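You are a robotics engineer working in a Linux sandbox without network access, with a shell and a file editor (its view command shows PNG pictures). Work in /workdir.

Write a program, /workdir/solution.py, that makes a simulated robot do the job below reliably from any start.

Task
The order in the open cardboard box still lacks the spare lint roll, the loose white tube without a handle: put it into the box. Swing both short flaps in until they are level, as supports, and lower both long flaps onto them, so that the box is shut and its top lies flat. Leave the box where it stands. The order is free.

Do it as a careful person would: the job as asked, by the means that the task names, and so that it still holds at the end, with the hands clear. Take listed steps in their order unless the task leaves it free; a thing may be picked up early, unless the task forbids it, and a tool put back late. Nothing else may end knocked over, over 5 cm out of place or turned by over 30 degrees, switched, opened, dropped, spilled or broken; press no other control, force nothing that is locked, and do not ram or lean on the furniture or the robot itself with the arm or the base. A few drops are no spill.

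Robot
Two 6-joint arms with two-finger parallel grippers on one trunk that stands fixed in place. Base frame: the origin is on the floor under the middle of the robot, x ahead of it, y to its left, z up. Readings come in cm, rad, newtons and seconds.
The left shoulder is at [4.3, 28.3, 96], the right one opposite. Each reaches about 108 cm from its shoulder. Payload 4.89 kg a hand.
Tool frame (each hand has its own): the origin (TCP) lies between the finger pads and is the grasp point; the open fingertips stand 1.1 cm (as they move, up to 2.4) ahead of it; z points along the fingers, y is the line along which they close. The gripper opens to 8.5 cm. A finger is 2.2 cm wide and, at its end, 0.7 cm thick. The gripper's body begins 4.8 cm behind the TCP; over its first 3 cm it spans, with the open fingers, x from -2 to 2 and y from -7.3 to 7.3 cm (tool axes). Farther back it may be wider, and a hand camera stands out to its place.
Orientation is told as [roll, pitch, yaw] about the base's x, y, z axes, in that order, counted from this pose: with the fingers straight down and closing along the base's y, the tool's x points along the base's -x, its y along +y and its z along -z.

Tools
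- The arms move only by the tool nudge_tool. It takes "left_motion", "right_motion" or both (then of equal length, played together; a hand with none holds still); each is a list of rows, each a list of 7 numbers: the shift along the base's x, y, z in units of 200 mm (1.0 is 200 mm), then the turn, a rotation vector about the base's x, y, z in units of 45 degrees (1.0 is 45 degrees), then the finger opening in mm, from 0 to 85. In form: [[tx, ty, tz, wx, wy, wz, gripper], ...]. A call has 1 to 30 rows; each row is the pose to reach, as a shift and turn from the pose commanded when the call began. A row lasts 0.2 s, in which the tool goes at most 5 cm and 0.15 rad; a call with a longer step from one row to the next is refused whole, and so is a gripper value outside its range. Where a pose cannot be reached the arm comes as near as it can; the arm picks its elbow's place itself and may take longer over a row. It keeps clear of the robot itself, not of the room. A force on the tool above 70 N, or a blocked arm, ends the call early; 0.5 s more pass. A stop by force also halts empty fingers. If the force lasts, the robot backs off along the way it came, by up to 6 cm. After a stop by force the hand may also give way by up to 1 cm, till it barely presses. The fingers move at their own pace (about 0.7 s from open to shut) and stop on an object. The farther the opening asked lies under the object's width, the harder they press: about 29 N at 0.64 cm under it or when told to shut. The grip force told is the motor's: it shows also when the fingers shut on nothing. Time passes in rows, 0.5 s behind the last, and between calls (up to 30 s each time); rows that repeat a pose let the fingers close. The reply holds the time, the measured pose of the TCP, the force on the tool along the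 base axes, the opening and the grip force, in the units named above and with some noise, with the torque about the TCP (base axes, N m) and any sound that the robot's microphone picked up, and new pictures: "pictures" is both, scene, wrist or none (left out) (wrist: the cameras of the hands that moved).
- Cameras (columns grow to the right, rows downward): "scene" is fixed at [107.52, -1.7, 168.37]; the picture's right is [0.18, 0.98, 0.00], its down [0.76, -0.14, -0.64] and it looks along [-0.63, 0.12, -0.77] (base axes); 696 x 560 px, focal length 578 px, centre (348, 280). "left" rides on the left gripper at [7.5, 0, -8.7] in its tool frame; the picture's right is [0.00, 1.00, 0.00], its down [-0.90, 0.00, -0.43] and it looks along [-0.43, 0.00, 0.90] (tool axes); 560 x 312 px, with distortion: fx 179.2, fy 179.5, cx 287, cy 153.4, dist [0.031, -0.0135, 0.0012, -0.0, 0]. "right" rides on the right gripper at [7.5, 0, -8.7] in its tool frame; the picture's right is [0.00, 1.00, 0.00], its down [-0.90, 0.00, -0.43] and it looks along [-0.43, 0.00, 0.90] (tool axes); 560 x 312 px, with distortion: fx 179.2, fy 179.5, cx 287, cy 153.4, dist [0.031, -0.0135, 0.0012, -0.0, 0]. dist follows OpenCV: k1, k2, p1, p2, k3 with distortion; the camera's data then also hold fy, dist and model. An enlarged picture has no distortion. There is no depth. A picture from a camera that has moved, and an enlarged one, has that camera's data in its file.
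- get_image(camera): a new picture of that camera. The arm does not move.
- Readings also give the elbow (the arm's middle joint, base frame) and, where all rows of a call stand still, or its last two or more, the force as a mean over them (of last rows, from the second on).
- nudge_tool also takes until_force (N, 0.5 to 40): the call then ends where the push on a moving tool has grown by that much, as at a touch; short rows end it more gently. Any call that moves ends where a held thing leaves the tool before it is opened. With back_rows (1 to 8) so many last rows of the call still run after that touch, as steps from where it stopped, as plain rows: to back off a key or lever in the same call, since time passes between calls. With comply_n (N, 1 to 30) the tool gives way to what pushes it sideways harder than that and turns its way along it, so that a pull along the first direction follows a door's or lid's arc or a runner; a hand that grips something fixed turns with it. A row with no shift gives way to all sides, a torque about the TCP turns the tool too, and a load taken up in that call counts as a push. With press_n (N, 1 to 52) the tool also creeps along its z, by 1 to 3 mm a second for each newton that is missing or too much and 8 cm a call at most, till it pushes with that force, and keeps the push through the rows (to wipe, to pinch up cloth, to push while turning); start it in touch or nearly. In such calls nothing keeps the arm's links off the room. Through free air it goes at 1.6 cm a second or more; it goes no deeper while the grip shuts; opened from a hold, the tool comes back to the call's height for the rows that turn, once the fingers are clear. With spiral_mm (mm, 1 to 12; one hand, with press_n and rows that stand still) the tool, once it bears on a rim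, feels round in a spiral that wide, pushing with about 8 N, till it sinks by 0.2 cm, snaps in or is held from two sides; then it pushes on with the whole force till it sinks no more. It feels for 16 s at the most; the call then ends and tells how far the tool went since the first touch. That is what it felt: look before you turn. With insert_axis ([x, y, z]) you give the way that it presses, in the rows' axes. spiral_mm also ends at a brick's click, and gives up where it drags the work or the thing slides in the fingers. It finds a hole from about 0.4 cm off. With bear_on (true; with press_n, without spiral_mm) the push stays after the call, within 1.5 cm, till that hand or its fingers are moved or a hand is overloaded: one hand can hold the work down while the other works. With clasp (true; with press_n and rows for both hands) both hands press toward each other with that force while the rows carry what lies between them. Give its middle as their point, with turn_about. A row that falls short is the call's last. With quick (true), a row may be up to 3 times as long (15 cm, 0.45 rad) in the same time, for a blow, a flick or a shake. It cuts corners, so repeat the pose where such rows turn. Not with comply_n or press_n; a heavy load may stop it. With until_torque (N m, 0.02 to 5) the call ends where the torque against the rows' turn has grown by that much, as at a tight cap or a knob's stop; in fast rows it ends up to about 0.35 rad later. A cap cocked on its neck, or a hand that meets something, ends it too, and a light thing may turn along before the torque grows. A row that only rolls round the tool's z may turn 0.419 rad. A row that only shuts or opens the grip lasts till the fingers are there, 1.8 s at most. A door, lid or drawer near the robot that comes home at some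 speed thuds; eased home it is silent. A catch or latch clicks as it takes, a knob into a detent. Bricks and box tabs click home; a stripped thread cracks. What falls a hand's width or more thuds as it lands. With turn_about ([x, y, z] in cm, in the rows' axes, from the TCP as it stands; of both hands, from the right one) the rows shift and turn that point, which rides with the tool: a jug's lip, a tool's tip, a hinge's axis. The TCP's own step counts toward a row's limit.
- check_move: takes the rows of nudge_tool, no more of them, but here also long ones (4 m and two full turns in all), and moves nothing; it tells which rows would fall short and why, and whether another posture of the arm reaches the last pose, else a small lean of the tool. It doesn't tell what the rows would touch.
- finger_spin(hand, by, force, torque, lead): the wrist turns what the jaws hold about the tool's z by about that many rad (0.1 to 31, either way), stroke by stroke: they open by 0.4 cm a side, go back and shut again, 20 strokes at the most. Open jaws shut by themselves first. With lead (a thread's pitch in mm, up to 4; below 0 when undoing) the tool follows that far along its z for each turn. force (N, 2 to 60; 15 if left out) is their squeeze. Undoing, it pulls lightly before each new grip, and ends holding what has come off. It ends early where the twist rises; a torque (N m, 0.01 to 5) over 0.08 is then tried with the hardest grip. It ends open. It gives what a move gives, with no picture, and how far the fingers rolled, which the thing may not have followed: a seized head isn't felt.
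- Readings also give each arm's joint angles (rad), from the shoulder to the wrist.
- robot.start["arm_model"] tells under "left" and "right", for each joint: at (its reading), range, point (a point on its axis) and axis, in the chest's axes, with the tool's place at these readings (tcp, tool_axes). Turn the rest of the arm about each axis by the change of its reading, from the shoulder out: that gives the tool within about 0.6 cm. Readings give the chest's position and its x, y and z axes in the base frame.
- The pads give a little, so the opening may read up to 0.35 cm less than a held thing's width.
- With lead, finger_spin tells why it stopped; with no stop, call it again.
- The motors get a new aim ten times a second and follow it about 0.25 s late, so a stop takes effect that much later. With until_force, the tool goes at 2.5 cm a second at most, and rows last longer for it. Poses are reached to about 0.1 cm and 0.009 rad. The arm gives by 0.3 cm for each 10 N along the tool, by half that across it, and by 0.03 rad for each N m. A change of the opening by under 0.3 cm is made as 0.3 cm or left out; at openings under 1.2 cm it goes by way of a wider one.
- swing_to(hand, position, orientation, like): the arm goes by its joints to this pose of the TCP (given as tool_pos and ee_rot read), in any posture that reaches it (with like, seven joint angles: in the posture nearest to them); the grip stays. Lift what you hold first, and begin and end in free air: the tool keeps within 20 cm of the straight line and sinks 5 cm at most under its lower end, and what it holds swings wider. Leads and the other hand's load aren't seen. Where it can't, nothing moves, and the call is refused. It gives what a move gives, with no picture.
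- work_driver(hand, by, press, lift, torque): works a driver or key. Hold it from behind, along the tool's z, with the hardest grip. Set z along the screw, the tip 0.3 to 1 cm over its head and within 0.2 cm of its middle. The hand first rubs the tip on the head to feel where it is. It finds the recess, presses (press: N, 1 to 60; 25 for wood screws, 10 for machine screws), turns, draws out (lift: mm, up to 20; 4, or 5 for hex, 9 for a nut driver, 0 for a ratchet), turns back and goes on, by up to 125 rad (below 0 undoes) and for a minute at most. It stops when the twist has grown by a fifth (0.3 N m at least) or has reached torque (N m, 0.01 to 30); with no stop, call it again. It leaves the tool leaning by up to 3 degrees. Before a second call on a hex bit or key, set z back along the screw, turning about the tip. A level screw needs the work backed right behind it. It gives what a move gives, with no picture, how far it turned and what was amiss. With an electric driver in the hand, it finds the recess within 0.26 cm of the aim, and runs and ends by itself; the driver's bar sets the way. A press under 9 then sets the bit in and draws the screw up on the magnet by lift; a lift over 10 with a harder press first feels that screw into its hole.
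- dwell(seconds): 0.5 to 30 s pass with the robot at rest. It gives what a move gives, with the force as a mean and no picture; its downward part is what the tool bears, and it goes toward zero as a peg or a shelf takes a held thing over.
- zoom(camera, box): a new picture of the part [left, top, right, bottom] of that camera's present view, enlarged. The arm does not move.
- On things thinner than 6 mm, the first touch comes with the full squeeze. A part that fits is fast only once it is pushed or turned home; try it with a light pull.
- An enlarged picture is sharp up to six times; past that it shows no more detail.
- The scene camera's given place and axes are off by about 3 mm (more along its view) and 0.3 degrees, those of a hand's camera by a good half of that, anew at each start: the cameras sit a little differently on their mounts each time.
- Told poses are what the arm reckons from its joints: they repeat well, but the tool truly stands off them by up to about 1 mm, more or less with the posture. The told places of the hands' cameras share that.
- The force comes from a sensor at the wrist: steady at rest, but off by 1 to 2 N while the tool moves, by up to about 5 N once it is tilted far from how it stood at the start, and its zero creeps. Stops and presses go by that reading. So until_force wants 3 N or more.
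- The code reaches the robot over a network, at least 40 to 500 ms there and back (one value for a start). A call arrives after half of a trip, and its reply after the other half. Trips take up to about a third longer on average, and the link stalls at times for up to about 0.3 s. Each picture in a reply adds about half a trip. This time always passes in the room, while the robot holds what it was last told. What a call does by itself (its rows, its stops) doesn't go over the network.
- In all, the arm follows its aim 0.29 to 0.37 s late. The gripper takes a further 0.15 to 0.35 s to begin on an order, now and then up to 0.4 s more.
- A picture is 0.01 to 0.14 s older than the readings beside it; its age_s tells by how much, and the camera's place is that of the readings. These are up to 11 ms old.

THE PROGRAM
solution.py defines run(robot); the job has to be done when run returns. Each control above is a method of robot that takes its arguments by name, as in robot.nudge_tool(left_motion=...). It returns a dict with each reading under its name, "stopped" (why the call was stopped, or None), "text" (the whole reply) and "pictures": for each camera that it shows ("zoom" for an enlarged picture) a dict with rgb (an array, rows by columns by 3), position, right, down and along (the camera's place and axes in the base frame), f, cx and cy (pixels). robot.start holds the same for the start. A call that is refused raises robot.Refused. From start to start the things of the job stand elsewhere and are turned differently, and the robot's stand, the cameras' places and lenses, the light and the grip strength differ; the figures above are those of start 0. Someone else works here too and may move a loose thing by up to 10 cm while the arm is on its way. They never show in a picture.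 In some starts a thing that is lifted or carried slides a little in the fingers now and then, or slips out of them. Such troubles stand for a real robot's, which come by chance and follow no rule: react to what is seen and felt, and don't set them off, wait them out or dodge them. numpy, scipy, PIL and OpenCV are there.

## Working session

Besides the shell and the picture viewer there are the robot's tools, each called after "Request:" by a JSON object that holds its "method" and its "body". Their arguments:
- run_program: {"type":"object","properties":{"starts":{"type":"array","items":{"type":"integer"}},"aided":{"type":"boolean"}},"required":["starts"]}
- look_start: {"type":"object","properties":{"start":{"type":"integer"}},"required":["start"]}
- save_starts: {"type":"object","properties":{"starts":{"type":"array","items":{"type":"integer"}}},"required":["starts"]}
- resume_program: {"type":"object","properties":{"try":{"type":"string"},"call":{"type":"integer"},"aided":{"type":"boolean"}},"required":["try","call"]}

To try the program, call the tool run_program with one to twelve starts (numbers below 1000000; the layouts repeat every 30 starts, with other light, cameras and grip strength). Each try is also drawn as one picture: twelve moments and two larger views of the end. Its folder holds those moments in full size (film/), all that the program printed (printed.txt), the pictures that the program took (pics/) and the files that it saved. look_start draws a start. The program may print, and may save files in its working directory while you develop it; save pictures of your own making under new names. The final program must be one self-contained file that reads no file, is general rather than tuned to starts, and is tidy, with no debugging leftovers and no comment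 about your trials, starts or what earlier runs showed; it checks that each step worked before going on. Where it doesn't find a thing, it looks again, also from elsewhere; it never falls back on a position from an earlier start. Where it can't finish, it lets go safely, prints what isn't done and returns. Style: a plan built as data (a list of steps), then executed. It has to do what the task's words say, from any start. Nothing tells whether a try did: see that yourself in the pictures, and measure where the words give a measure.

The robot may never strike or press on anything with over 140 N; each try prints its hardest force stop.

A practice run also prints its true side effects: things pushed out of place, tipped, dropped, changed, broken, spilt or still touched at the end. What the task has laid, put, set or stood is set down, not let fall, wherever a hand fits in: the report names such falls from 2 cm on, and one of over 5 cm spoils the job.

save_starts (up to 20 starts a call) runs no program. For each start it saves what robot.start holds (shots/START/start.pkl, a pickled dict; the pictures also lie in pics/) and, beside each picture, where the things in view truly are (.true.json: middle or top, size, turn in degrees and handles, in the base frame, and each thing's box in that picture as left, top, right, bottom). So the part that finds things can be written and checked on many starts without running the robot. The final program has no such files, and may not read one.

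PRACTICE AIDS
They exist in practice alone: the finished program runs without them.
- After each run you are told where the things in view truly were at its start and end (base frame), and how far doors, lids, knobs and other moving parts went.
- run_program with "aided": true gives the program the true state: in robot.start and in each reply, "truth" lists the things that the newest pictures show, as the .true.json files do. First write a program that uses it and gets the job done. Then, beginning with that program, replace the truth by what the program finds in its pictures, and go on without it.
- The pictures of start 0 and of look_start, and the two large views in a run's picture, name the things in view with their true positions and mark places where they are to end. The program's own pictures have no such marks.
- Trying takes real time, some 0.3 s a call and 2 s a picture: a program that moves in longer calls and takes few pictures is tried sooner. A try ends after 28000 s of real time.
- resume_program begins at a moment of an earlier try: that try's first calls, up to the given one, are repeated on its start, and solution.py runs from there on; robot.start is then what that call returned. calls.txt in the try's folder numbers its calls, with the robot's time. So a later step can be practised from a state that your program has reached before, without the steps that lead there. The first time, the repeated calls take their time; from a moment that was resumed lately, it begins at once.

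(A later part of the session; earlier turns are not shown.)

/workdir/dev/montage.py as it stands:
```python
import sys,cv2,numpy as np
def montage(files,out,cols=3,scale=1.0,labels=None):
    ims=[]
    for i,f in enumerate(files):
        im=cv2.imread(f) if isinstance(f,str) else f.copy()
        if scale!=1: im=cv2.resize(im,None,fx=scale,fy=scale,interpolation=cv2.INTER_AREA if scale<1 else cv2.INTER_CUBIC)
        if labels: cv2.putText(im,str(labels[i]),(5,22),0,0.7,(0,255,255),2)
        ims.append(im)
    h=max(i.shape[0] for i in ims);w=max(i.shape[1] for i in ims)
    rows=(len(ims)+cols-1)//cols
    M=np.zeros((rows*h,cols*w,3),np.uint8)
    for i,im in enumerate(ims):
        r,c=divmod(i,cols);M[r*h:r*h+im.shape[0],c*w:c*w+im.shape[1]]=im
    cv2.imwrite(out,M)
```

View /workdir/pics/m0.png

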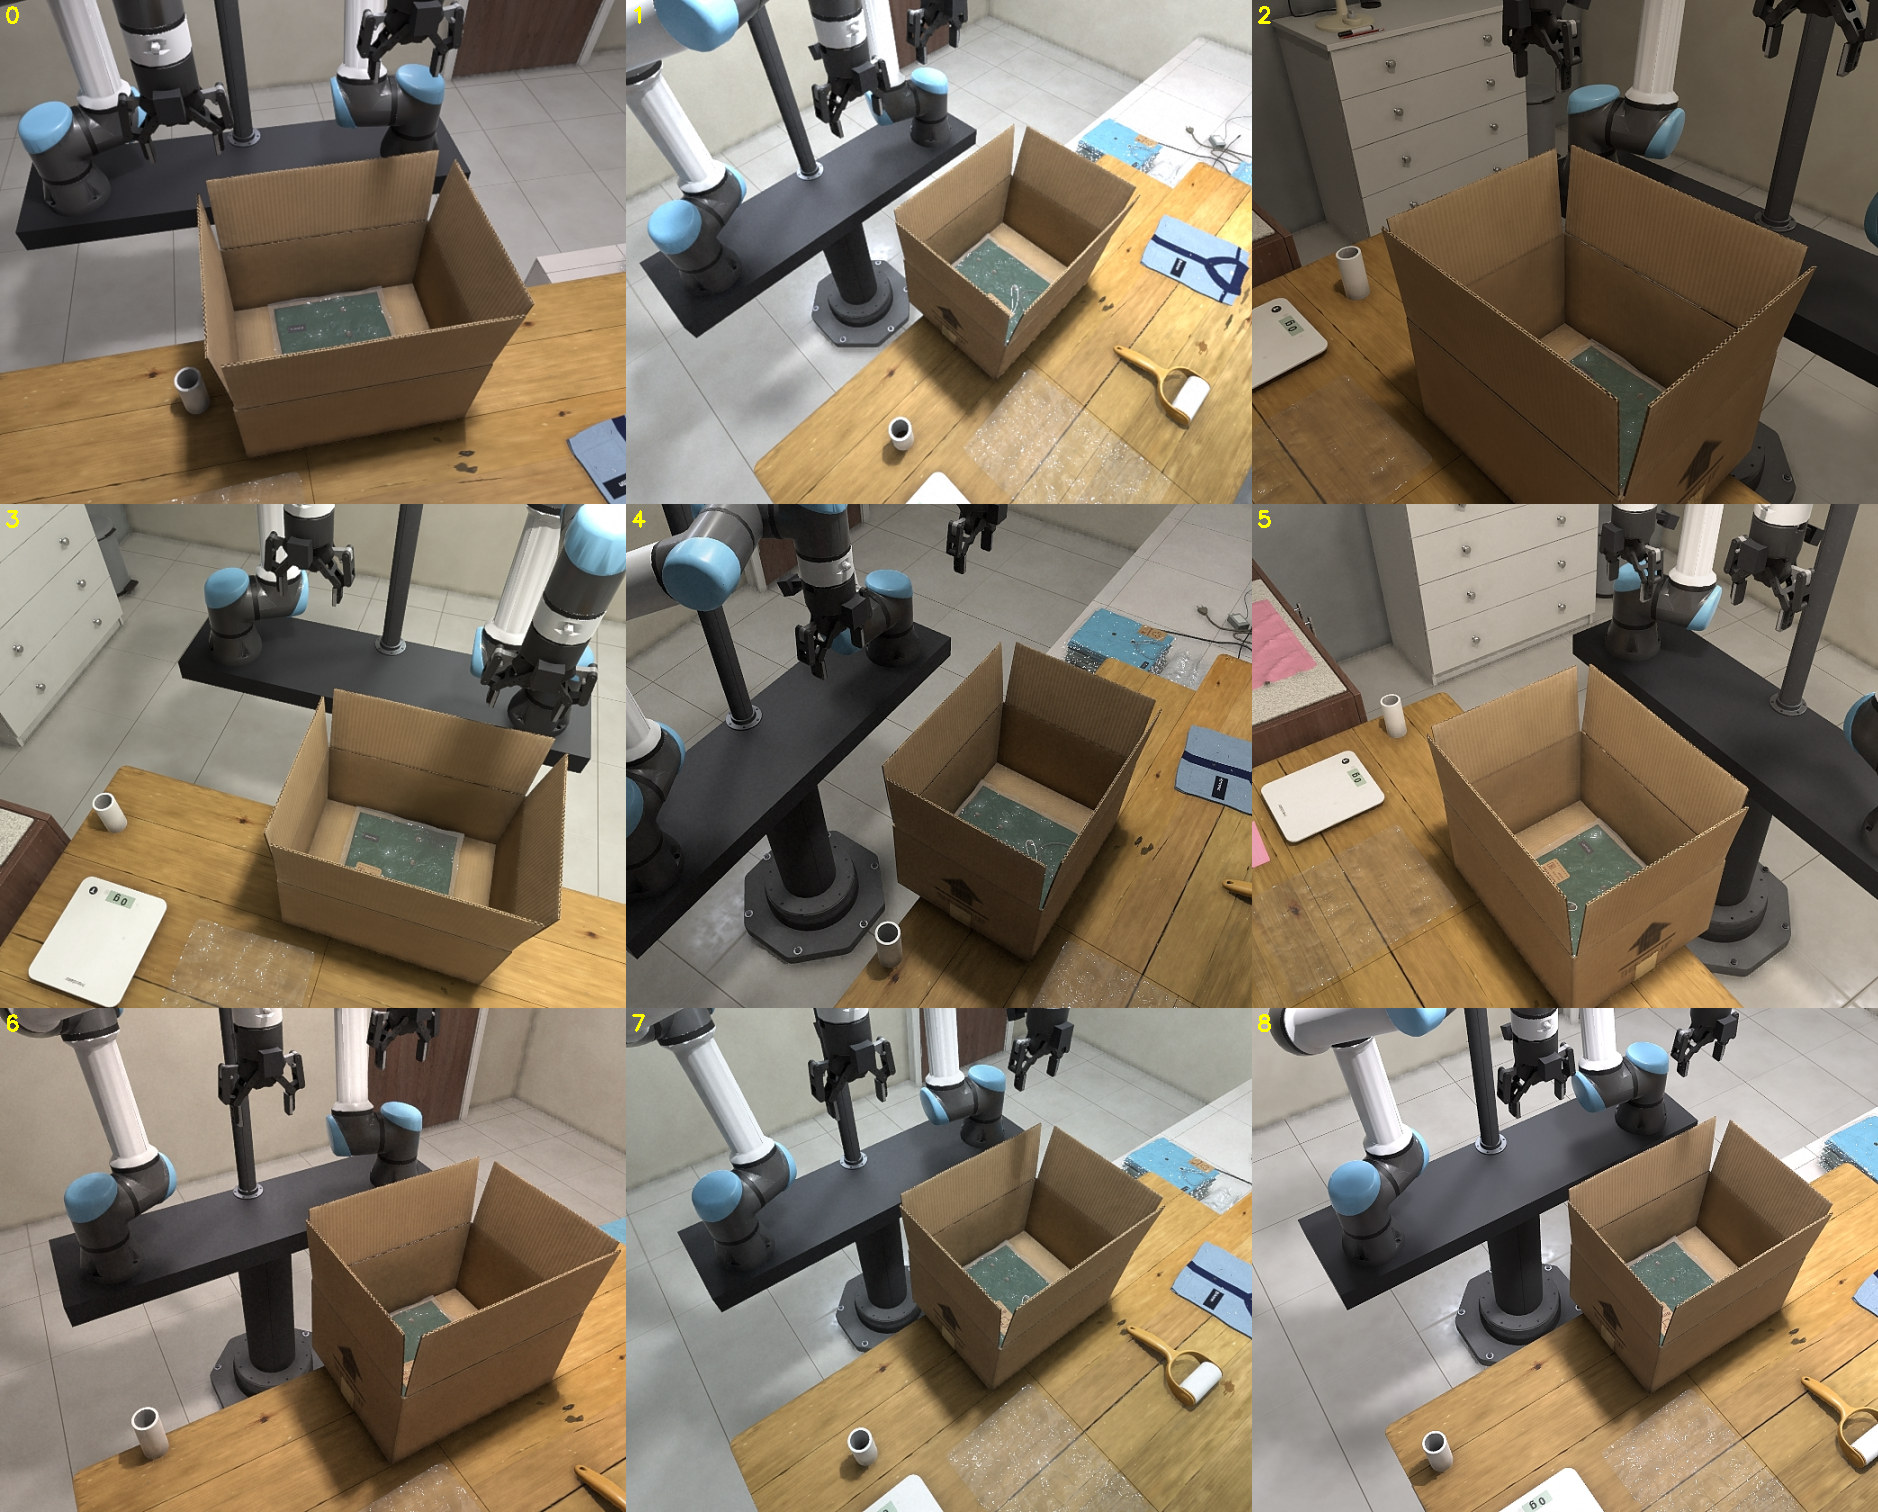

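View /workdir/pics/m1.png

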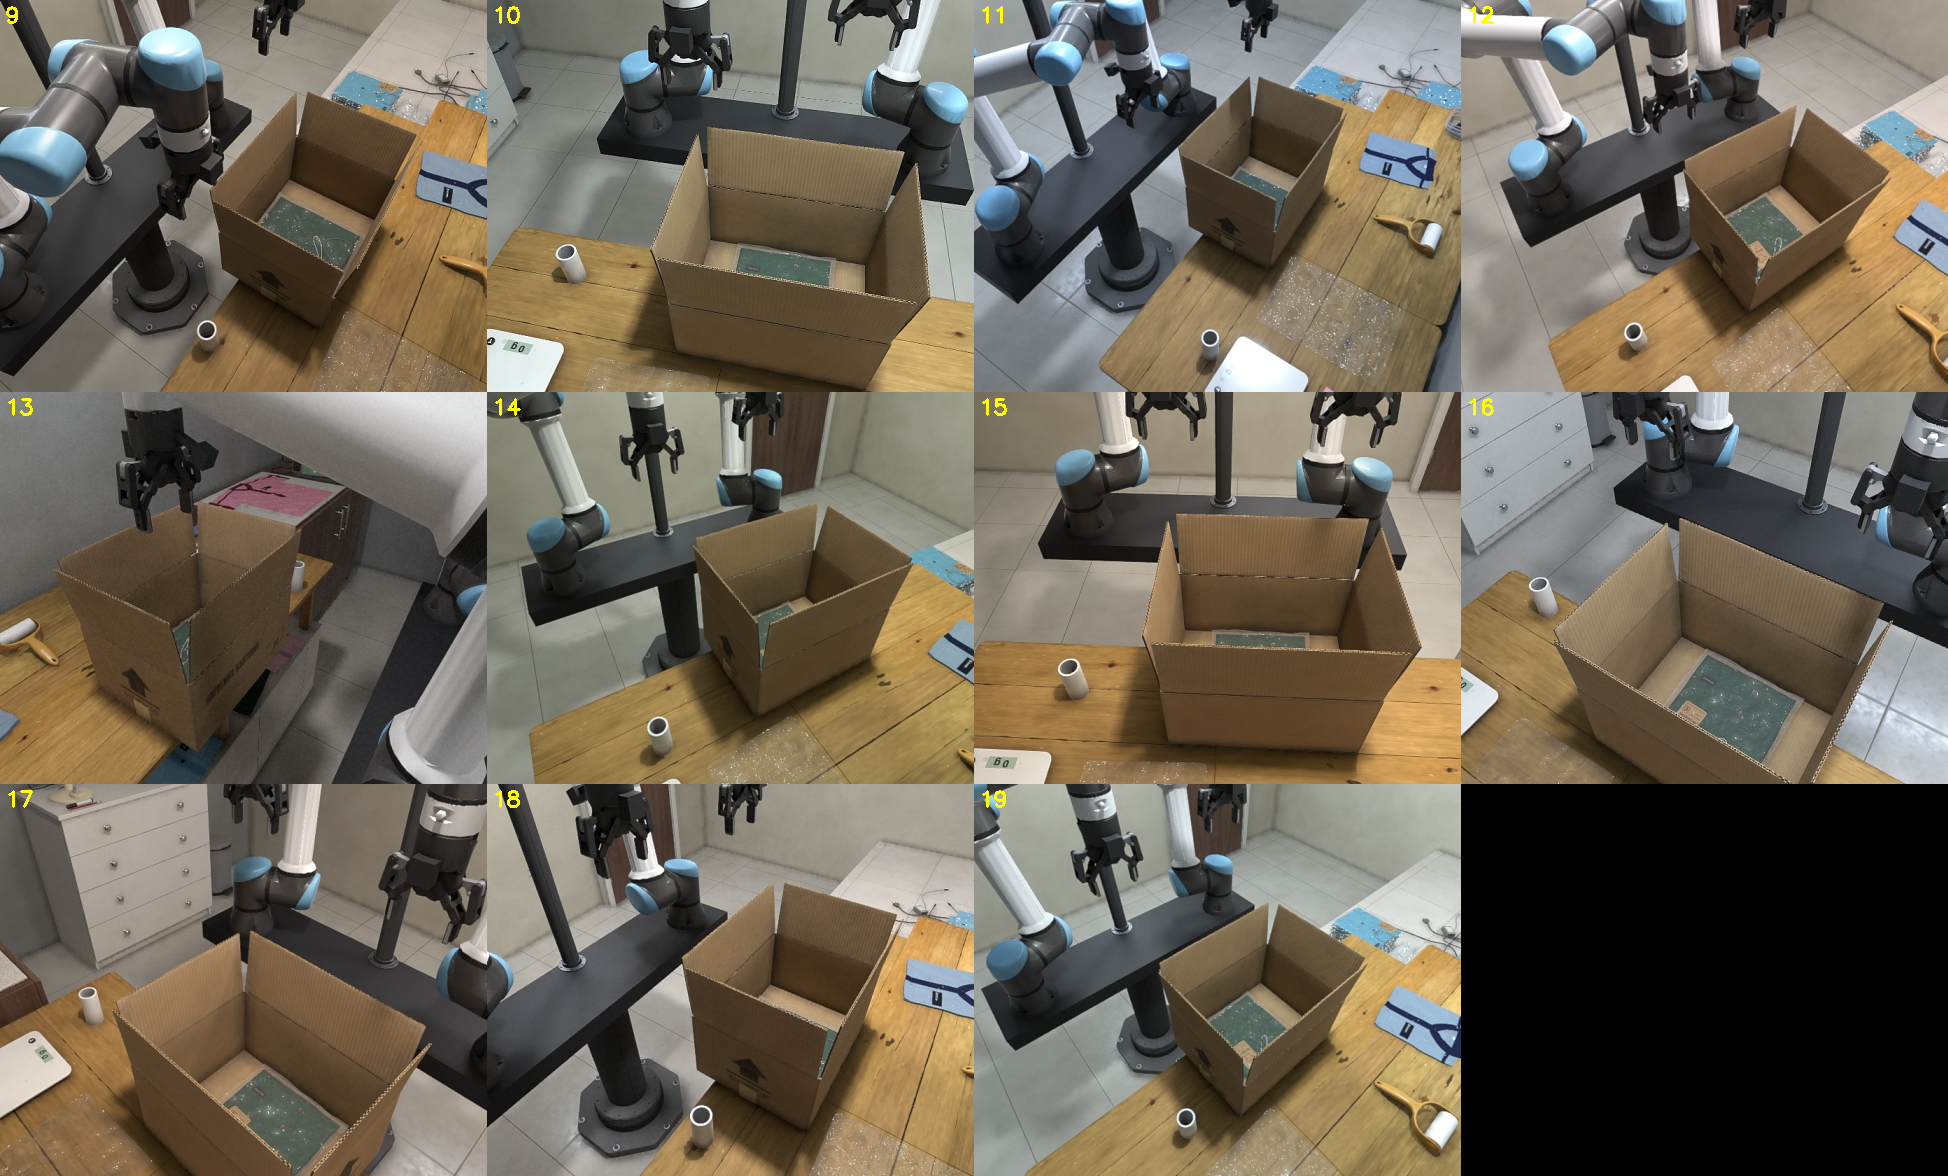

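```bash
cd /workdir; python3 -c "
import json,pickle,numpy as np
for i in range(20):
    T={}
    for c in ['scene','left','right']:
        for t in json.load(open(f'shots/{i}/pics/000_{c}.true.json'))['things']:
            T.setdefault(t['name'],t).setdefault('seen',[]).append(c[0])
    d=pickle.load(open(f'shots/{i}/start.pkl','rb'))
    print('==',i,d['left_tool_pos'],d['right_tool_pos'],d['chest position'],d['pictures']['scene']['position'],d['pictures']['scene']['f'],d['pictures']['left']['f'])
    for n,t in T.items():
        print('   ',n.replace('dispatch carton ',''),{k:v for k,v in t.items() if k not in('name','box','moves','shut_open','handles') and not ('flap' in n and k in ('centre','seen'))})
"
```

```text
== 0 [40.89, 24.06, 126.38] [46.48, -9.55, 121.26] [-0.01, -0.0, 95.99] [107.52  -1.7  168.37] 578.3 179.2
    spare lint roll {'centre': [62.6, -16.7, 79.0], 'size': [4.7, 4.7, 10.0], 'yaw': 14.0, 'tilt': 0, 'foot_top_z': [74.0, 84.0], 'seen': ['s', 'l', 'r']}
    carton {'top': [59.0, 12.0, 74.6], 'size': [39.9, 30.9], 'yaw': -90.0, 'seen': ['s', 'l', 'r']}
    left flap {'axis': [-1.0, 0.0, 0.0], 'pivot': [59.0, 32.2, 94.7], 'now': 7.0}
    right flap {'axis': [1.0, 0.0, 0.0], 'pivot': [59.0, -8.2, 94.7], 'now': 5.0}
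    back flap {'axis': [0.0, 1.0, 0.0], 'pivot': [74.7, 12.0, 95.2], 'now': 4.0}
    front flap {'axis': [0.0, -1.0, 0.0], 'pivot': [43.3, 12.0, 95.2], 'now': 6.0}
== 1 [34.85, 17.03, 130.87] [38.18, -7.06, 128.02] [0.01, -0.0, 96.0] [ 93.97 -41.2  174.31] 455.7 179.2
    spare lint roll {'centre': [73.6, -33.3, 79.0], 'size': [4.7, 4.7, 10.0], 'yaw': 13.0, 'tilt': 0, 'foot_top_z': [74.0, 84.0], 'seen': ['s', 'l', 'r']}
    carton {'top': [64.0, 12.0, 74.6], 'size': [39.9, 30.9], 'yaw': -90.0, 'seen': ['s', 'l', 'r']}
    left flap {'axis': [-1.0, 0.0, 0.0], 'pivot': [64.0, 32.2, 94.7], 'now': 7.0}
    right flap {'axis': [1.0, 0.0, 0.0], 'pivot': [64.0, -8.2, 94.7], 'now': 5.0}
    back flap {'axis': [0.0, 1.0, 0.0], 'pivot': [79.7, 12.0, 95.2], 'now': 4.0}
    front flap {'axis': [0.0, -1.0, 0.0], 'pivot': [48.3, 12.0, 95.2], 'now': 6.0}
== 2 [34.12, 18.39, 130.13] [44.1, -17.15, 121.29] [-0.01, 0.0, 95.98] [104.78  50.18 153.07] 689.9 179.2
    spare lint roll {'centre': [66.7, -49.3, 79.0], 'size': [4.7, 4.7, 10.0], 'yaw': 160.0, 'tilt': 0, 'foot_top_z': [74.0, 84.0], 'seen': ['s', 'l', 'r']}
    carton {'top': [59.0, 7.0, 74.6], 'size': [39.9, 30.9], 'yaw': -90.0, 'seen': ['s', 'l', 'r']}
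    left flap {'axis': [-1.0, 0.0, 0.0], 'pivot': [59.0, 27.2, 94.7], 'now': 7.0}
    right flap {'axis': [1.0, 0.0, 0.0], 'pivot': [59.0, -13.2, 94.7], 'now': 5.0}
    back flap {'axis': [0.0, 1.0, 0.0], 'pivot': [74.7, 7.0, 95.2], 'now': 4.0}
    front flap {'axis': [0.0, -1.0, 0.0], 'pivot': [43.3, 7.0, 95.2], 'now': 6.0}
== 3 [48.39, 28.32, 123.54] [37.73, -9.11, 127.83] [0.01, -0.01, 96.0] [108.84  14.36 182.18] 584.3 179.2
    spare lint roll {'centre': [64.9, -48.1, 79.0], 'size': [4.7, 4.7, 10.0], 'yaw': 175.0, 'tilt': 0, 'foot_top_z': [74.0, 84.0], 'seen': ['s', 'l', 'r']}
    carton {'top': [59.0, 17.0, 74.6], 'size': [39.9, 30.9], 'yaw': -90.0, 'seen': ['s', 'l', 'r']}
    left flap {'axis': [-1.0, 0.0, 0.0], 'pivot': [59.0, 37.2, 94.7], 'now': 7.0}
    right flap {'axis': [1.0, 0.0, 0.0], 'pivot': [59.0, -3.2, 94.7], 'now': 5.0}
    back flap {'axis': [0.0, 1.0, 0.0], 'pivot': [74.7, 17.0, 95.2], 'now': 4.0}
    front flap {'axis': [0.0, -1.0, 0.0], 'pivot': [43.3, 17.0, 95.2], 'now': 6.0}
== 4 [40.43, 24.77, 129.56] [37.47, -10.14, 128.5] [-0.01, -0.02, 96.0] [ 95.3  -67.27 195.39] 724.6 179.2
    spare lint roll {'centre': [56.8, -27.2, 79.0], 'size': [4.7, 4.7, 10.0], 'yaw': -41.0, 'tilt': 0, 'foot_top_z': [74.0, 84.0], 'seen': ['s', 'l', 'r']}
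    left flap {'axis': [-1.0, 0.0, 0.0], 'pivot': [64.0, 27.2, 94.7], 'now': 7.0}
    right flap {'axis': [1.0, 0.0, 0.0], 'pivot': [64.0, -13.2, 94.7], 'now': 5.0}
    back flap {'axis': [0.0, 1.0, 0.0], 'pivot': [79.7, 7.0, 95.2], 'now': 4.0}
    front flap {'axis': [0.0, -1.0, 0.0], 'pivot': [48.3, 7.0, 95.2], 'now': 6.0}
== 5 [34.45, 17.81, 130.84] [37.77, -8.94, 123.96] [-0.01, -0.0, 96.0] [111.8   75.29 187.28] 769.3 179.2
    spare lint roll {'centre': [71.4, -53.0, 79.0], 'size': [4.7, 4.7, 10.0], 'yaw': 157.0, 'tilt': 0, 'foot_top_z': [74.0, 84.0], 'seen': ['s', 'l', 'r']}
    carton {'top': [64.0, 12.0, 74.6], 'size': [39.9, 30.9], 'yaw': -90.0, 'seen': ['s', 'l', 'r']}
    left flap {'axis': [-1.0, 0.0, 0.0], 'pivot': [64.0, 32.2, 94.7], 'now': 7.0}
    right flap {'axis': [1.0, 0.0, 0.0], 'pivot': [64.0, -8.2, 94.7], 'now': 5.0}
    back flap {'axis': [0.0, 1.0, 0.0], 'pivot': [79.7, 12.0, 95.2], 'now': 4.0}
    front flap {'axis': [0.0, -1.0, 0.0], 'pivot': [48.3, 12.0, 95.2], 'now': 6.0}
== 6 [33.98, 18.79, 129.13] [37.06, -11.47, 126.01] [0.01, -0.0, 95.99] [116.16 -43.05 165.87] 582.4 179.2
    spare lint roll {'centre': [56.2, -45.8, 79.0], 'size': [4.7, 4.7, 10.0], 'yaw': -71.0, 'tilt': 0, 'foot_top_z': [74.0, 84.0], 'seen': ['s', 'l', 'r']}
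    left flap {'axis': [-1.0, 0.0, 0.0], 'pivot': [64.0, 32.2, 94.7], 'now': 7.0}
    right flap {'axis': [1.0, 0.0, 0.0], 'pivot': [64.0, -8.2, 94.7], 'now': 5.0}
    back flap {'axis': [0.0, 1.0, 0.0], 'pivot': [79.7, 12.0, 95.2], 'now': 4.0}
    front flap {'axis': [0.0, -1.0, 0.0], 'pivot': [48.3, 12.0, 95.2], 'now': 6.0}
== 7 [42.34, 21.31, 124.49] [35.43, -15.96, 129.29] [-0.0, -0.01, 95.99] [ 99.3  -46.55 173.44] 495.6 179.2
    spare lint roll {'centre': [69.3, -43.3, 79.0], 'size': [4.7, 4.7, 10.0], 'yaw': 76.0, 'tilt': 0, 'foot_top_z': [74.0, 84.0], 'seen': ['s', 'l', 'r']}
    carton {'top': [59.0, 7.0, 74.6], 'size': [39.9, 30.9], 'yaw': -90.0, 'seen': ['s', 'l', 'r']}
    left flap {'axis': [-1.0, 0.0, 0.0], 'pivot': [59.0, 27.2, 94.7], 'now': 7.0}
    right flap {'axis': [1.0, 0.0, 0.0], 'pivot': [59.0, -13.2, 94.7], 'now': 5.0}
    back flap {'axis': [0.0, 1.0, 0.0], 'pivot': [74.7, 7.0, 95.2], 'now': 4.0}
    front flap {'axis': [0.0, -1.0, 0.0], 'pivot': [43.3, 7.0, 95.2], 'now': 6.0}
== 8 [40.63, 24.52, 127.56] [37.02, -11.66, 131.7] [0.02, -0.01, 96.0] [117.55 -60.49 209.18] 734.6 179.2
    spare lint roll {'centre': [62.4, -53.6, 79.0], 'size': [4.7, 4.7, 10.0], 'yaw': -9.0, 'tilt': 0, 'foot_top_z': [74.0, 84.0], 'seen': ['s', 'l', 'r']}
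    carton {'top': [59.0, 12.0, 74.6], 'size': [39.9, 30.9], 'yaw': -90.0, 'seen': ['s', 'l', 'r']}
    left flap {'axis': [-1.0, 0.0, 0.0], 'pivot': [59.0, 32.2, 94.7], 'now': 7.0}
    right flap {'axis': [1.0, 0.0, 0.0], 'pivot': [59.0, -8.2, 94.7], 'now': 5.0}
    back flap {'axis': [0.0, 1.0, 0.0], 'pivot': [74.7, 12.0, 95.2], 'now': 4.0}
    front flap {'axis': [0.0, -1.0, 0.0], 'pivot': [43.3, 12.0, 95.2], 'now': 6.0}
== 9 [39.23, 26.61, 130.26] [45.96, -11.56, 121.29] [-0.01, -0.02, 95.99] [ 74.76 -40.22 174.12] 534.8 179.2
    spare lint roll {'centre': [52.4, -22.0, 79.0], 'size': [4.7, 4.7, 10.0], 'yaw': -35.0, 'tilt': 0, 'foot_top_z': [74.0, 84.0], 'seen': ['s', 'l', 'r']}
    carton {'top': [59.0, 17.0, 74.6], 'size': [39.9, 30.9], 'yaw': -90.0, 'seen': ['s', 'l', 'r']}
    left flap {'axis': [-1.0, 0.0, 0.0], 'pivot': [59.0, 37.2, 94.7], 'now': 7.0}
    right flap {'axis': [1.0, 0.0, 0.0], 'pivot': [59.0, -3.2, 94.7], 'now': 5.0}
    back flap {'axis': [0.0, 1.0, 0.0], 'pivot': [74.7, 17.0, 95.2], 'now': 4.0}
    front flap {'axis': [0.0, -1.0, 0.0], 'pivot': [43.3, 17.0, 95.2], 'now': 6.0}
== 10 [35.5, 15.5, 130.03] [45.13, -14.6, 123.95] [0.0, -0.02, 95.98] [114.81   6.63 170.53] 655.4 179.2
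    spare lint roll {'centre': [60.8, -43.2, 79.0], 'size': [4.7, 4.7, 10.0], 'yaw': -31.0, 'tilt': 0, 'foot_top_z': [74.0, 84.0], 'seen': ['s', 'l', 'r']}
    carton {'top': [59.0, 7.0, 74.6], 'size': [39.9, 30.9], 'yaw': -90.0, 'seen': ['s', 'l', 'r']}
    left flap {'axis': [-1.0, 0.0, 0.0], 'pivot': [59.0, 27.2, 94.7], 'now': 7.0}
    right flap {'axis': [1.0, 0.0, 0.0], 'pivot': [59.0, -13.2, 94.7], 'now': 5.0}
    back flap {'axis': [0.0, 1.0, 0.0], 'pivot': [74.7, 7.0, 95.2], 'now': 4.0}
    front flap {'axis': [0.0, -1.0, 0.0], 'pivot': [43.3, 7.0, 95.2], 'now': 6.0}
== 11 [45.13, 33.19, 126.73] [37.48, -10.19, 126.05] [-0.01, -0.01, 96.0] [101.35 -73.71 198.18] 635.6 179.2
    spare lint roll {'centre': [73.8, -35.5, 79.0], 'size': [4.7, 4.7, 10.0], 'yaw': -61.0, 'tilt': 0, 'foot_top_z': [74.0, 84.0], 'seen': ['s', 'l', 'r']}
    carton {'top': [59.0, 17.0, 74.6], 'size': [39.9, 30.9], 'yaw': -90.0, 'seen': ['s', 'l', 'r']}
    left flap {'axis': [-1.0, 0.0, 0.0], 'pivot': [59.0, 37.2, 94.7], 'now': 7.0}
    right flap {'axis': [1.0, 0.0, 0.0], 'pivot': [59.0, -3.2, 94.7], 'now': 5.0}
    back flap {'axis': [0.0, 1.0, 0.0], 'pivot': [74.7, 17.0, 95.2], 'now': 4.0}
    front flap {'axis': [0.0, -1.0, 0.0], 'pivot': [43.3, 17.0, 95.2], 'now': 6.0}
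== 12 [32.34, 21.48, 130.78] [38.02, -7.77, 121.26] [-0.0, 0.0, 95.99] [ 95.96 -37.9  177.73] 495.3 179.2
    spare lint roll {'centre': [63.9, -39.1, 79.0], 'size': [4.7, 4.7, 10.0], 'yaw': 134.0, 'tilt': 0, 'foot_top_z': [74.0, 84.0], 'seen': ['s', 'l', 'r']}
    carton {'top': [59.0, 12.0, 74.6], 'size': [39.9, 30.9], 'yaw': -90.0, 'seen': ['s', 'l', 'r']}
    left flap {'axis': [-1.0, 0.0, 0.0], 'pivot': [59.0, 32.2, 94.7], 'now': 7.0}
    right flap {'axis': [1.0, 0.0, 0.0], 'pivot': [59.0, -8.2, 94.7], 'now': 5.0}
    back flap {'axis': [0.0, 1.0, 0.0], 'pivot': [74.7, 12.0, 95.2], 'now': 4.0}
    front flap {'axis': [0.0, -1.0, 0.0], 'pivot': [43.3, 12.0, 95.2], 'now': 6.0}
== 13 [49.27, 26.76, 124.42] [45.02, -14.88, 123.64] [-0.01, 0.01, 96.0] [  9.92  64.94 145.73] 518.7 179.2
    spare lint roll {'centre': [54.0, -36.0, 79.0], 'size': [4.7, 4.7, 10.0], 'yaw': -41.0, 'tilt': 0, 'foot_top_z': [74.0, 84.0], 'seen': ['s', 'l', 'r']}
    carton {'top': [59.0, 12.0, 74.6], 'size': [39.9, 30.9], 'yaw': -90.0, 'seen': ['s', 'l', 'r']}
    left flap {'axis': [-1.0, 0.0, 0.0], 'pivot': [59.0, 32.2, 94.7], 'now': 7.0}
    right flap {'axis': [1.0, 0.0, 0.0], 'pivot': [59.0, -8.2, 94.7], 'now': 5.0}
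    back flap {'axis': [0.0, 1.0, 0.0], 'pivot': [74.7, 12.0, 95.2], 'now': 4.0}
    front flap {'axis': [0.0, -1.0, 0.0], 'pivot': [43.3, 12.0, 95.2], 'now': 6.0}
== 14 [34.79, 17.25, 129.43] [36.62, -12.84, 125.47] [0.01, -0.02, 96.02] [117.22 -36.29 159.41] 498.8 179.2
    spare lint roll {'centre': [74.9, -32.3, 79.0], 'size': [4.7, 4.7, 10.0], 'yaw': 157.0, 'tilt': 0, 'foot_top_z': [74.0, 84.0], 'seen': ['s', 'l', 'r']}
    left flap {'axis': [-1.0, 0.0, 0.0], 'pivot': [64.0, 32.2, 94.7], 'now': 7.0}
    right flap {'axis': [1.0, 0.0, 0.0], 'pivot': [64.0, -8.2, 94.7], 'now': 5.0}
    back flap {'axis': [0.0, 1.0, 0.0], 'pivot': [79.7, 12.0, 95.2], 'now': 4.0}
    front flap {'axis': [0.0, -1.0, 0.0], 'pivot': [48.3, 12.0, 95.2], 'now': 6.0}
== 15 [40.7, 24.45, 127.52] [37.74, -8.87, 126.69] [-0.0, -0.01, 96.01] [117.6    4.51 166.09] 635.2 179.2
    spare lint roll {'centre': [62.9, -31.3, 79.0], 'size': [4.7, 4.7, 10.0], 'yaw': 118.0, 'tilt': 0, 'foot_top_z': [74.0, 84.0], 'seen': ['s', 'l', 'r']}
    carton {'top': [59.0, 12.0, 74.6], 'size': [39.9, 30.9], 'yaw': -90.0, 'seen': ['s', 'l', 'r']}
    left flap {'axis': [-1.0, 0.0, 0.0], 'pivot': [59.0, 32.2, 94.7], 'now': 7.0}
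    right flap {'axis': [1.0, 0.0, 0.0], 'pivot': [59.0, -8.2, 94.7], 'now': 5.0}
    back flap {'axis': [0.0, 1.0, 0.0], 'pivot': [74.7, 12.0, 95.2], 'now': 4.0}
    front flap {'axis': [0.0, -1.0, 0.0], 'pivot': [43.3, 12.0, 95.2], 'now': 6.0}
== 16 [47.22, 30.18, 124.95] [45.23, -14.22, 123.75] [-0.01, 0.02, 96.0] [105.49  34.87 171.51] 699.4 179.2
    spare lint roll {'centre': [59.7, -41.8, 79.0], 'size': [4.7, 4.7, 10.0], 'yaw': -97.0, 'tilt': 0, 'foot_top_z': [74.0, 84.0], 'seen': ['s', 'l', 'r']}
    carton {'top': [64.0, 12.0, 74.6], 'size': [39.9, 30.9], 'yaw': -90.0, 'seen': ['s', 'l', 'r']}
    left flap {'axis': [-1.0, 0.0, 0.0], 'pivot': [64.0, 32.2, 94.7], 'now': 7.0}
    right flap {'axis': [1.0, 0.0, 0.0], 'pivot': [64.0, -8.2, 94.7], 'now': 5.0}
    back flap {'axis': [0.0, 1.0, 0.0], 'pivot': [79.7, 12.0, 95.2], 'now': 4.0}
    front flap {'axis': [0.0, -1.0, 0.0], 'pivot': [48.3, 12.0, 95.2], 'now': 6.0}
== 17 [39.96, 25.55, 127.2] [36.8, -12.35, 131.38] [-0.01, 0.01, 95.99] [100.51  47.59 164.9 ] 655.3 179.2
    spare lint roll {'centre': [64.8, -45.6, 79.0], 'size': [4.7, 4.7, 10.0], 'yaw': -97.0, 'tilt': 0, 'foot_top_z': [74.0, 84.0], 'seen': ['s', 'l', 'r']}
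    carton {'top': [59.0, 12.0, 74.6], 'size': [39.9, 30.9], 'yaw': -90.0, 'seen': ['s', 'l', 'r']}
    left flap {'axis': [-1.0, 0.0, 0.0], 'pivot': [59.0, 32.2, 94.7], 'now': 7.0}
    right flap {'axis': [1.0, 0.0, 0.0], 'pivot': [59.0, -8.2, 94.7], 'now': 5.0}
    back flap {'axis': [0.0, 1.0, 0.0], 'pivot': [74.7, 12.0, 95.2], 'now': 4.0}
    front flap {'axis': [0.0, -1.0, 0.0], 'pivot': [43.3, 12.0, 95.2], 'now': 6.0}
== 18 [42.1, 21.82, 128.33] [37.4, -10.16, 129.85] [0.0, 0.0, 96.01] [ 88.83 -53.9  158.41] 544.2 179.2
    spare lint roll {'centre': [60.6, -22.4, 79.0], 'size': [4.7, 4.7, 10.0], 'yaw': -56.0, 'tilt': 0, 'foot_top_z': [74.0, 84.0], 'seen': ['s', 'l', 'r']}
    carton {'top': [64.0, 12.0, 74.6], 'size': [39.9, 30.9], 'yaw': -90.0, 'seen': ['s', 'l', 'r']}
    left flap {'axis': [-1.0, 0.0, 0.0], 'pivot': [64.0, 32.2, 94.7], 'now': 7.0}
    right flap {'axis': [1.0, 0.0, 0.0], 'pivot': [64.0, -8.2, 94.7], 'now': 5.0}
    back flap {'axis': [0.0, 1.0, 0.0], 'pivot': [79.7, 12.0, 95.2], 'now': 4.0}
    front flap {'axis': [0.0, -1.0, 0.0], 'pivot': [48.3, 12.0, 95.2], 'now': 6.0}
== 19 [33.73, 19.15, 132.34] [35.95, -14.59, 129.13] [-0.0, -0.0, 95.99] [ 99.18 -38.73 169.55] 459.7 179.2
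    spare lint roll {'centre': [73.1, -26.7, 79.0], 'size': [4.7, 4.7, 10.0], 'yaw': 135.0, 'tilt': 0, 'foot_top_z': [74.0, 84.0], 'seen': ['s', 'l', 'r']}
    carton {'top': [64.0, 7.0, 74.6], 'size': [39.9, 30.9], 'yaw': -90.0, 'seen': ['s', 'l', 'r']}
    left flap {'axis': [-1.0, 0.0, 0.0], 'pivot': [64.0, 27.2, 94.7], 'now': 7.0}
    right flap {'axis': [1.0, 0.0, 0.0], 'pivot': [64.0, -13.2, 94.7], 'now': 5.0}
    back flap {'axis': [0.0, 1.0, 0.0], 'pivot': [79.7, 7.0, 95.2], 'now': 4.0}
    front flap {'axis': [0.0, -1.0, 0.0], 'pivot': [48.3, 7.0, 95.2], 'now': 6.0}
```

```bash
cd /workdir; python3 -c "
import sys;sys.path.insert(0,'dev')
from montage import *
ids=[0,1,2,4,9,13]
montage([f'shots/{i}/pics/000_{c}.png' for i in ids for c in ('right','left')],'pics/m0.png',3,1.1,[f'{i}{c}' for i in ids for c in 'rl'])
"
cat > dev/base.py <<'E'
import numpy as np, cv2, pickle, time
from scipy.spatial.transform import Rotation as Rot
R0=np.diag([-1.,1.,-1.])
def ori(roll=0,pitch=0,yaw=0):
    return Rot.from_euler('xyz',[roll,pitch,yaw]).as_matrix()@R0
class B:
    def __init__(s,robot):
        s.r=robot; s.last=robot.start; s.grip={h:min(85,robot.start[h+'_finger_gap']*10) for h in('left','right')}
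        s.truth={}; s.upd(robot.start)
    def upd(s,rep):
        s.last={**s.last,**rep}
        tr=rep.get('truth')
        if tr:
            if isinstance(tr,dict): tr=tr.get('things',tr)
            for t in tr: s.truth[t['name'].replace('dispatch carton ','')]=t
        return rep
    def pose(s,h):
        return np.array(s.last[h+'_tool_pos'],float),ori(*s.last[h+'_ee_rot'])
    def move(s,paths,step=4.0,turn=0.13,**kw):
        # paths: {hand:[(pos,R,grip),...]} equal length
        hands=list(paths); n=len(paths[hands[0]])
        cur={h:s.pose(h) for h in hands}; out={h:[] for h in hands}
        for i in range(n):
            k=1;tg={}
            for h in hands:
                p,R,g=paths[h][i]
                p=cur[h][0] if p is None else np.array(p,float); R=cur[h][1] if R is None else R
                if g is not None: s.grip[h]=g
                rv=Rot.from_matrix(R@cur[h][1].T).as_rotvec()
                tg[h]=(p,R,rv)
                k=max(k,int(np.ceil(np.linalg.norm(p-cur[h][0])/step)),int(np.ceil(np.linalg.norm(rv)/turn)))
            for h in hands:
                p,R,rv=tg[h]
                for j in range(1,k+1):
                    out[h].append((cur[h][0]+(p-cur[h][0])*j/k,Rot.from_rotvec(rv*j/k).as_matrix()@cur[h][1],s.grip[h]))
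                cur[h]=(p,R)
        N=len(out[hands[0]]); pics=kw.pop('pictures',None)
        for a in range(0,N,30):
            args={}
            for h in hands:
                p0,Rb=s.pose(h)
                args[h+'_motion']=[[*map(float,(p-p0)/20),*map(float,Rot.from_matrix(R@Rb.T).as_rotvec()/(np.pi/4)),float(g)] for p,R,g in out[h][a:a+30]]
            if pics and a+30>=N: args['pictures']=pics
            rep=s.upd(s.r.nudge_tool(**args,**kw))
            if rep['stopped']:
                print('STOP',rep['stopped']); break
        return rep
    def flaps(s):
        return {k:v['now'] for k,v in s.truth.items() if 'flap' in k}
E
cat dev/base.py > solution.py; cat >> solution.py <<'E'
def run(robot):
    b=B(robot)
    print(type(robot.start['truth']), b.flaps())
    import os; print(os.getcwd(), os.listdir('.'))
    roll=np.array(b.truth['spare lint roll']['centre'])
    piv={k:np.array(b.truth[k+' flap']['pivot']) for k in('left','right','front','back')}
    c=(piv['left']+piv['right'])/2
    D=ori()
    rep=b.move({'right':[([roll[0]-5,roll[1],122],D,85)]},pictures='both'); print(rep['text']); print(rep.keys())
    rep=b.move({'right':[([roll[0],roll[1],100],D,85)]},pictures='both')
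    rep=b.upd(robot.zoom(camera='right',box=[200,100,360,260])); print(rep['text'],{k:(v if k!='rgb' else v.shape) for k,v in rep['pictures']['zoom'].items()})
    roll=np.array(b.truth['spare lint roll']['centre']);print(roll)
    rep=b.move({'right':[([roll[0],roll[1],90],D,85)]},pictures='wrist')
    roll=np.array(b.truth['spare lint roll']['centre']);print(roll)
    rep=b.move({'right':[([roll[0],roll[1],81.5],D,85)]},pictures='wrist')
    for g in (52,48,45,42):
        rep=b.move({'right':[(None,None,g)]}); print(g,rep['right_finger_gap'],rep['right_finger_force'],rep['right_force'])
    rep=b.move({'right':[([roll[0],roll[1],123],D,None)]},pictures='both'); print(rep['text'])
    rep=b.move({'left':[([35,45,128],D,None)]})
    rep=b.move({'right':[([c[0]+2,c[1],123],D,None)]},pictures='both'); print(rep['text'])
    rep=b.move({'right':[([c[0]+2,c[1],92],D,None)]},pictures='both'); print(rep['text'])
    rep=b.move({'right':[([c[0]+2,c[1],81],D,None)]},step=0.4,until_force=4,pictures='both'); print(rep['text'],b.truth['spare lint roll'])
    rep=b.move({'right':[(None,D,70)]},pictures='both'); print(rep['text'],b.truth['spare lint roll'])
    rep=b.move({'right':[([c[0]+2,c[1],100],D,None)]},pictures='both'); print(b.truth['spare lint roll'])
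    rep=b.move({'right':[([c[0]+2,c[1],120],D,None)]},pictures='both'); print(b.truth['spare lint roll'])
    # right flap
    p=piv['right']; out=np.array([0,-1.,0]); up=np.array([0,0,1.])
    def tip(a,r=12):
        a=np.radians(a); return p+out*(r*np.sin(a)+1.0*np.cos(a))+up*(r*np.cos(a)+2.4-0.25*np.sin(a))
    rep=b.move({'right':[(tip(20)+[0,0,10],D,0),(tip(20),D,0)]},pictures='both');print(b.flaps())
    for a0,a1 in((20,-10),(-10,-30),(-30,-50),(-50,-30),(-30,-70),(-70,-85),(-85,-60),(-60,-90),(-90,-60),(-60,-95),(-95,-60)):
        rep=b.move({'right':[(tip(a),D,0) for a in np.linspace(a0,a1,6)[1:]]+[(None,None,None)]*3},pictures='scene')
        print(a1,b.flaps(),b.truth['right flap']['handles'],rep['right_force'],rep['right_tool_pos'],rep['t'])
    robot.dwell(seconds=10); b.upd(robot.get_image(camera='scene')); print(b.flaps(),b.truth['right flap']['handles'])
E
```

```text
(no output)
```

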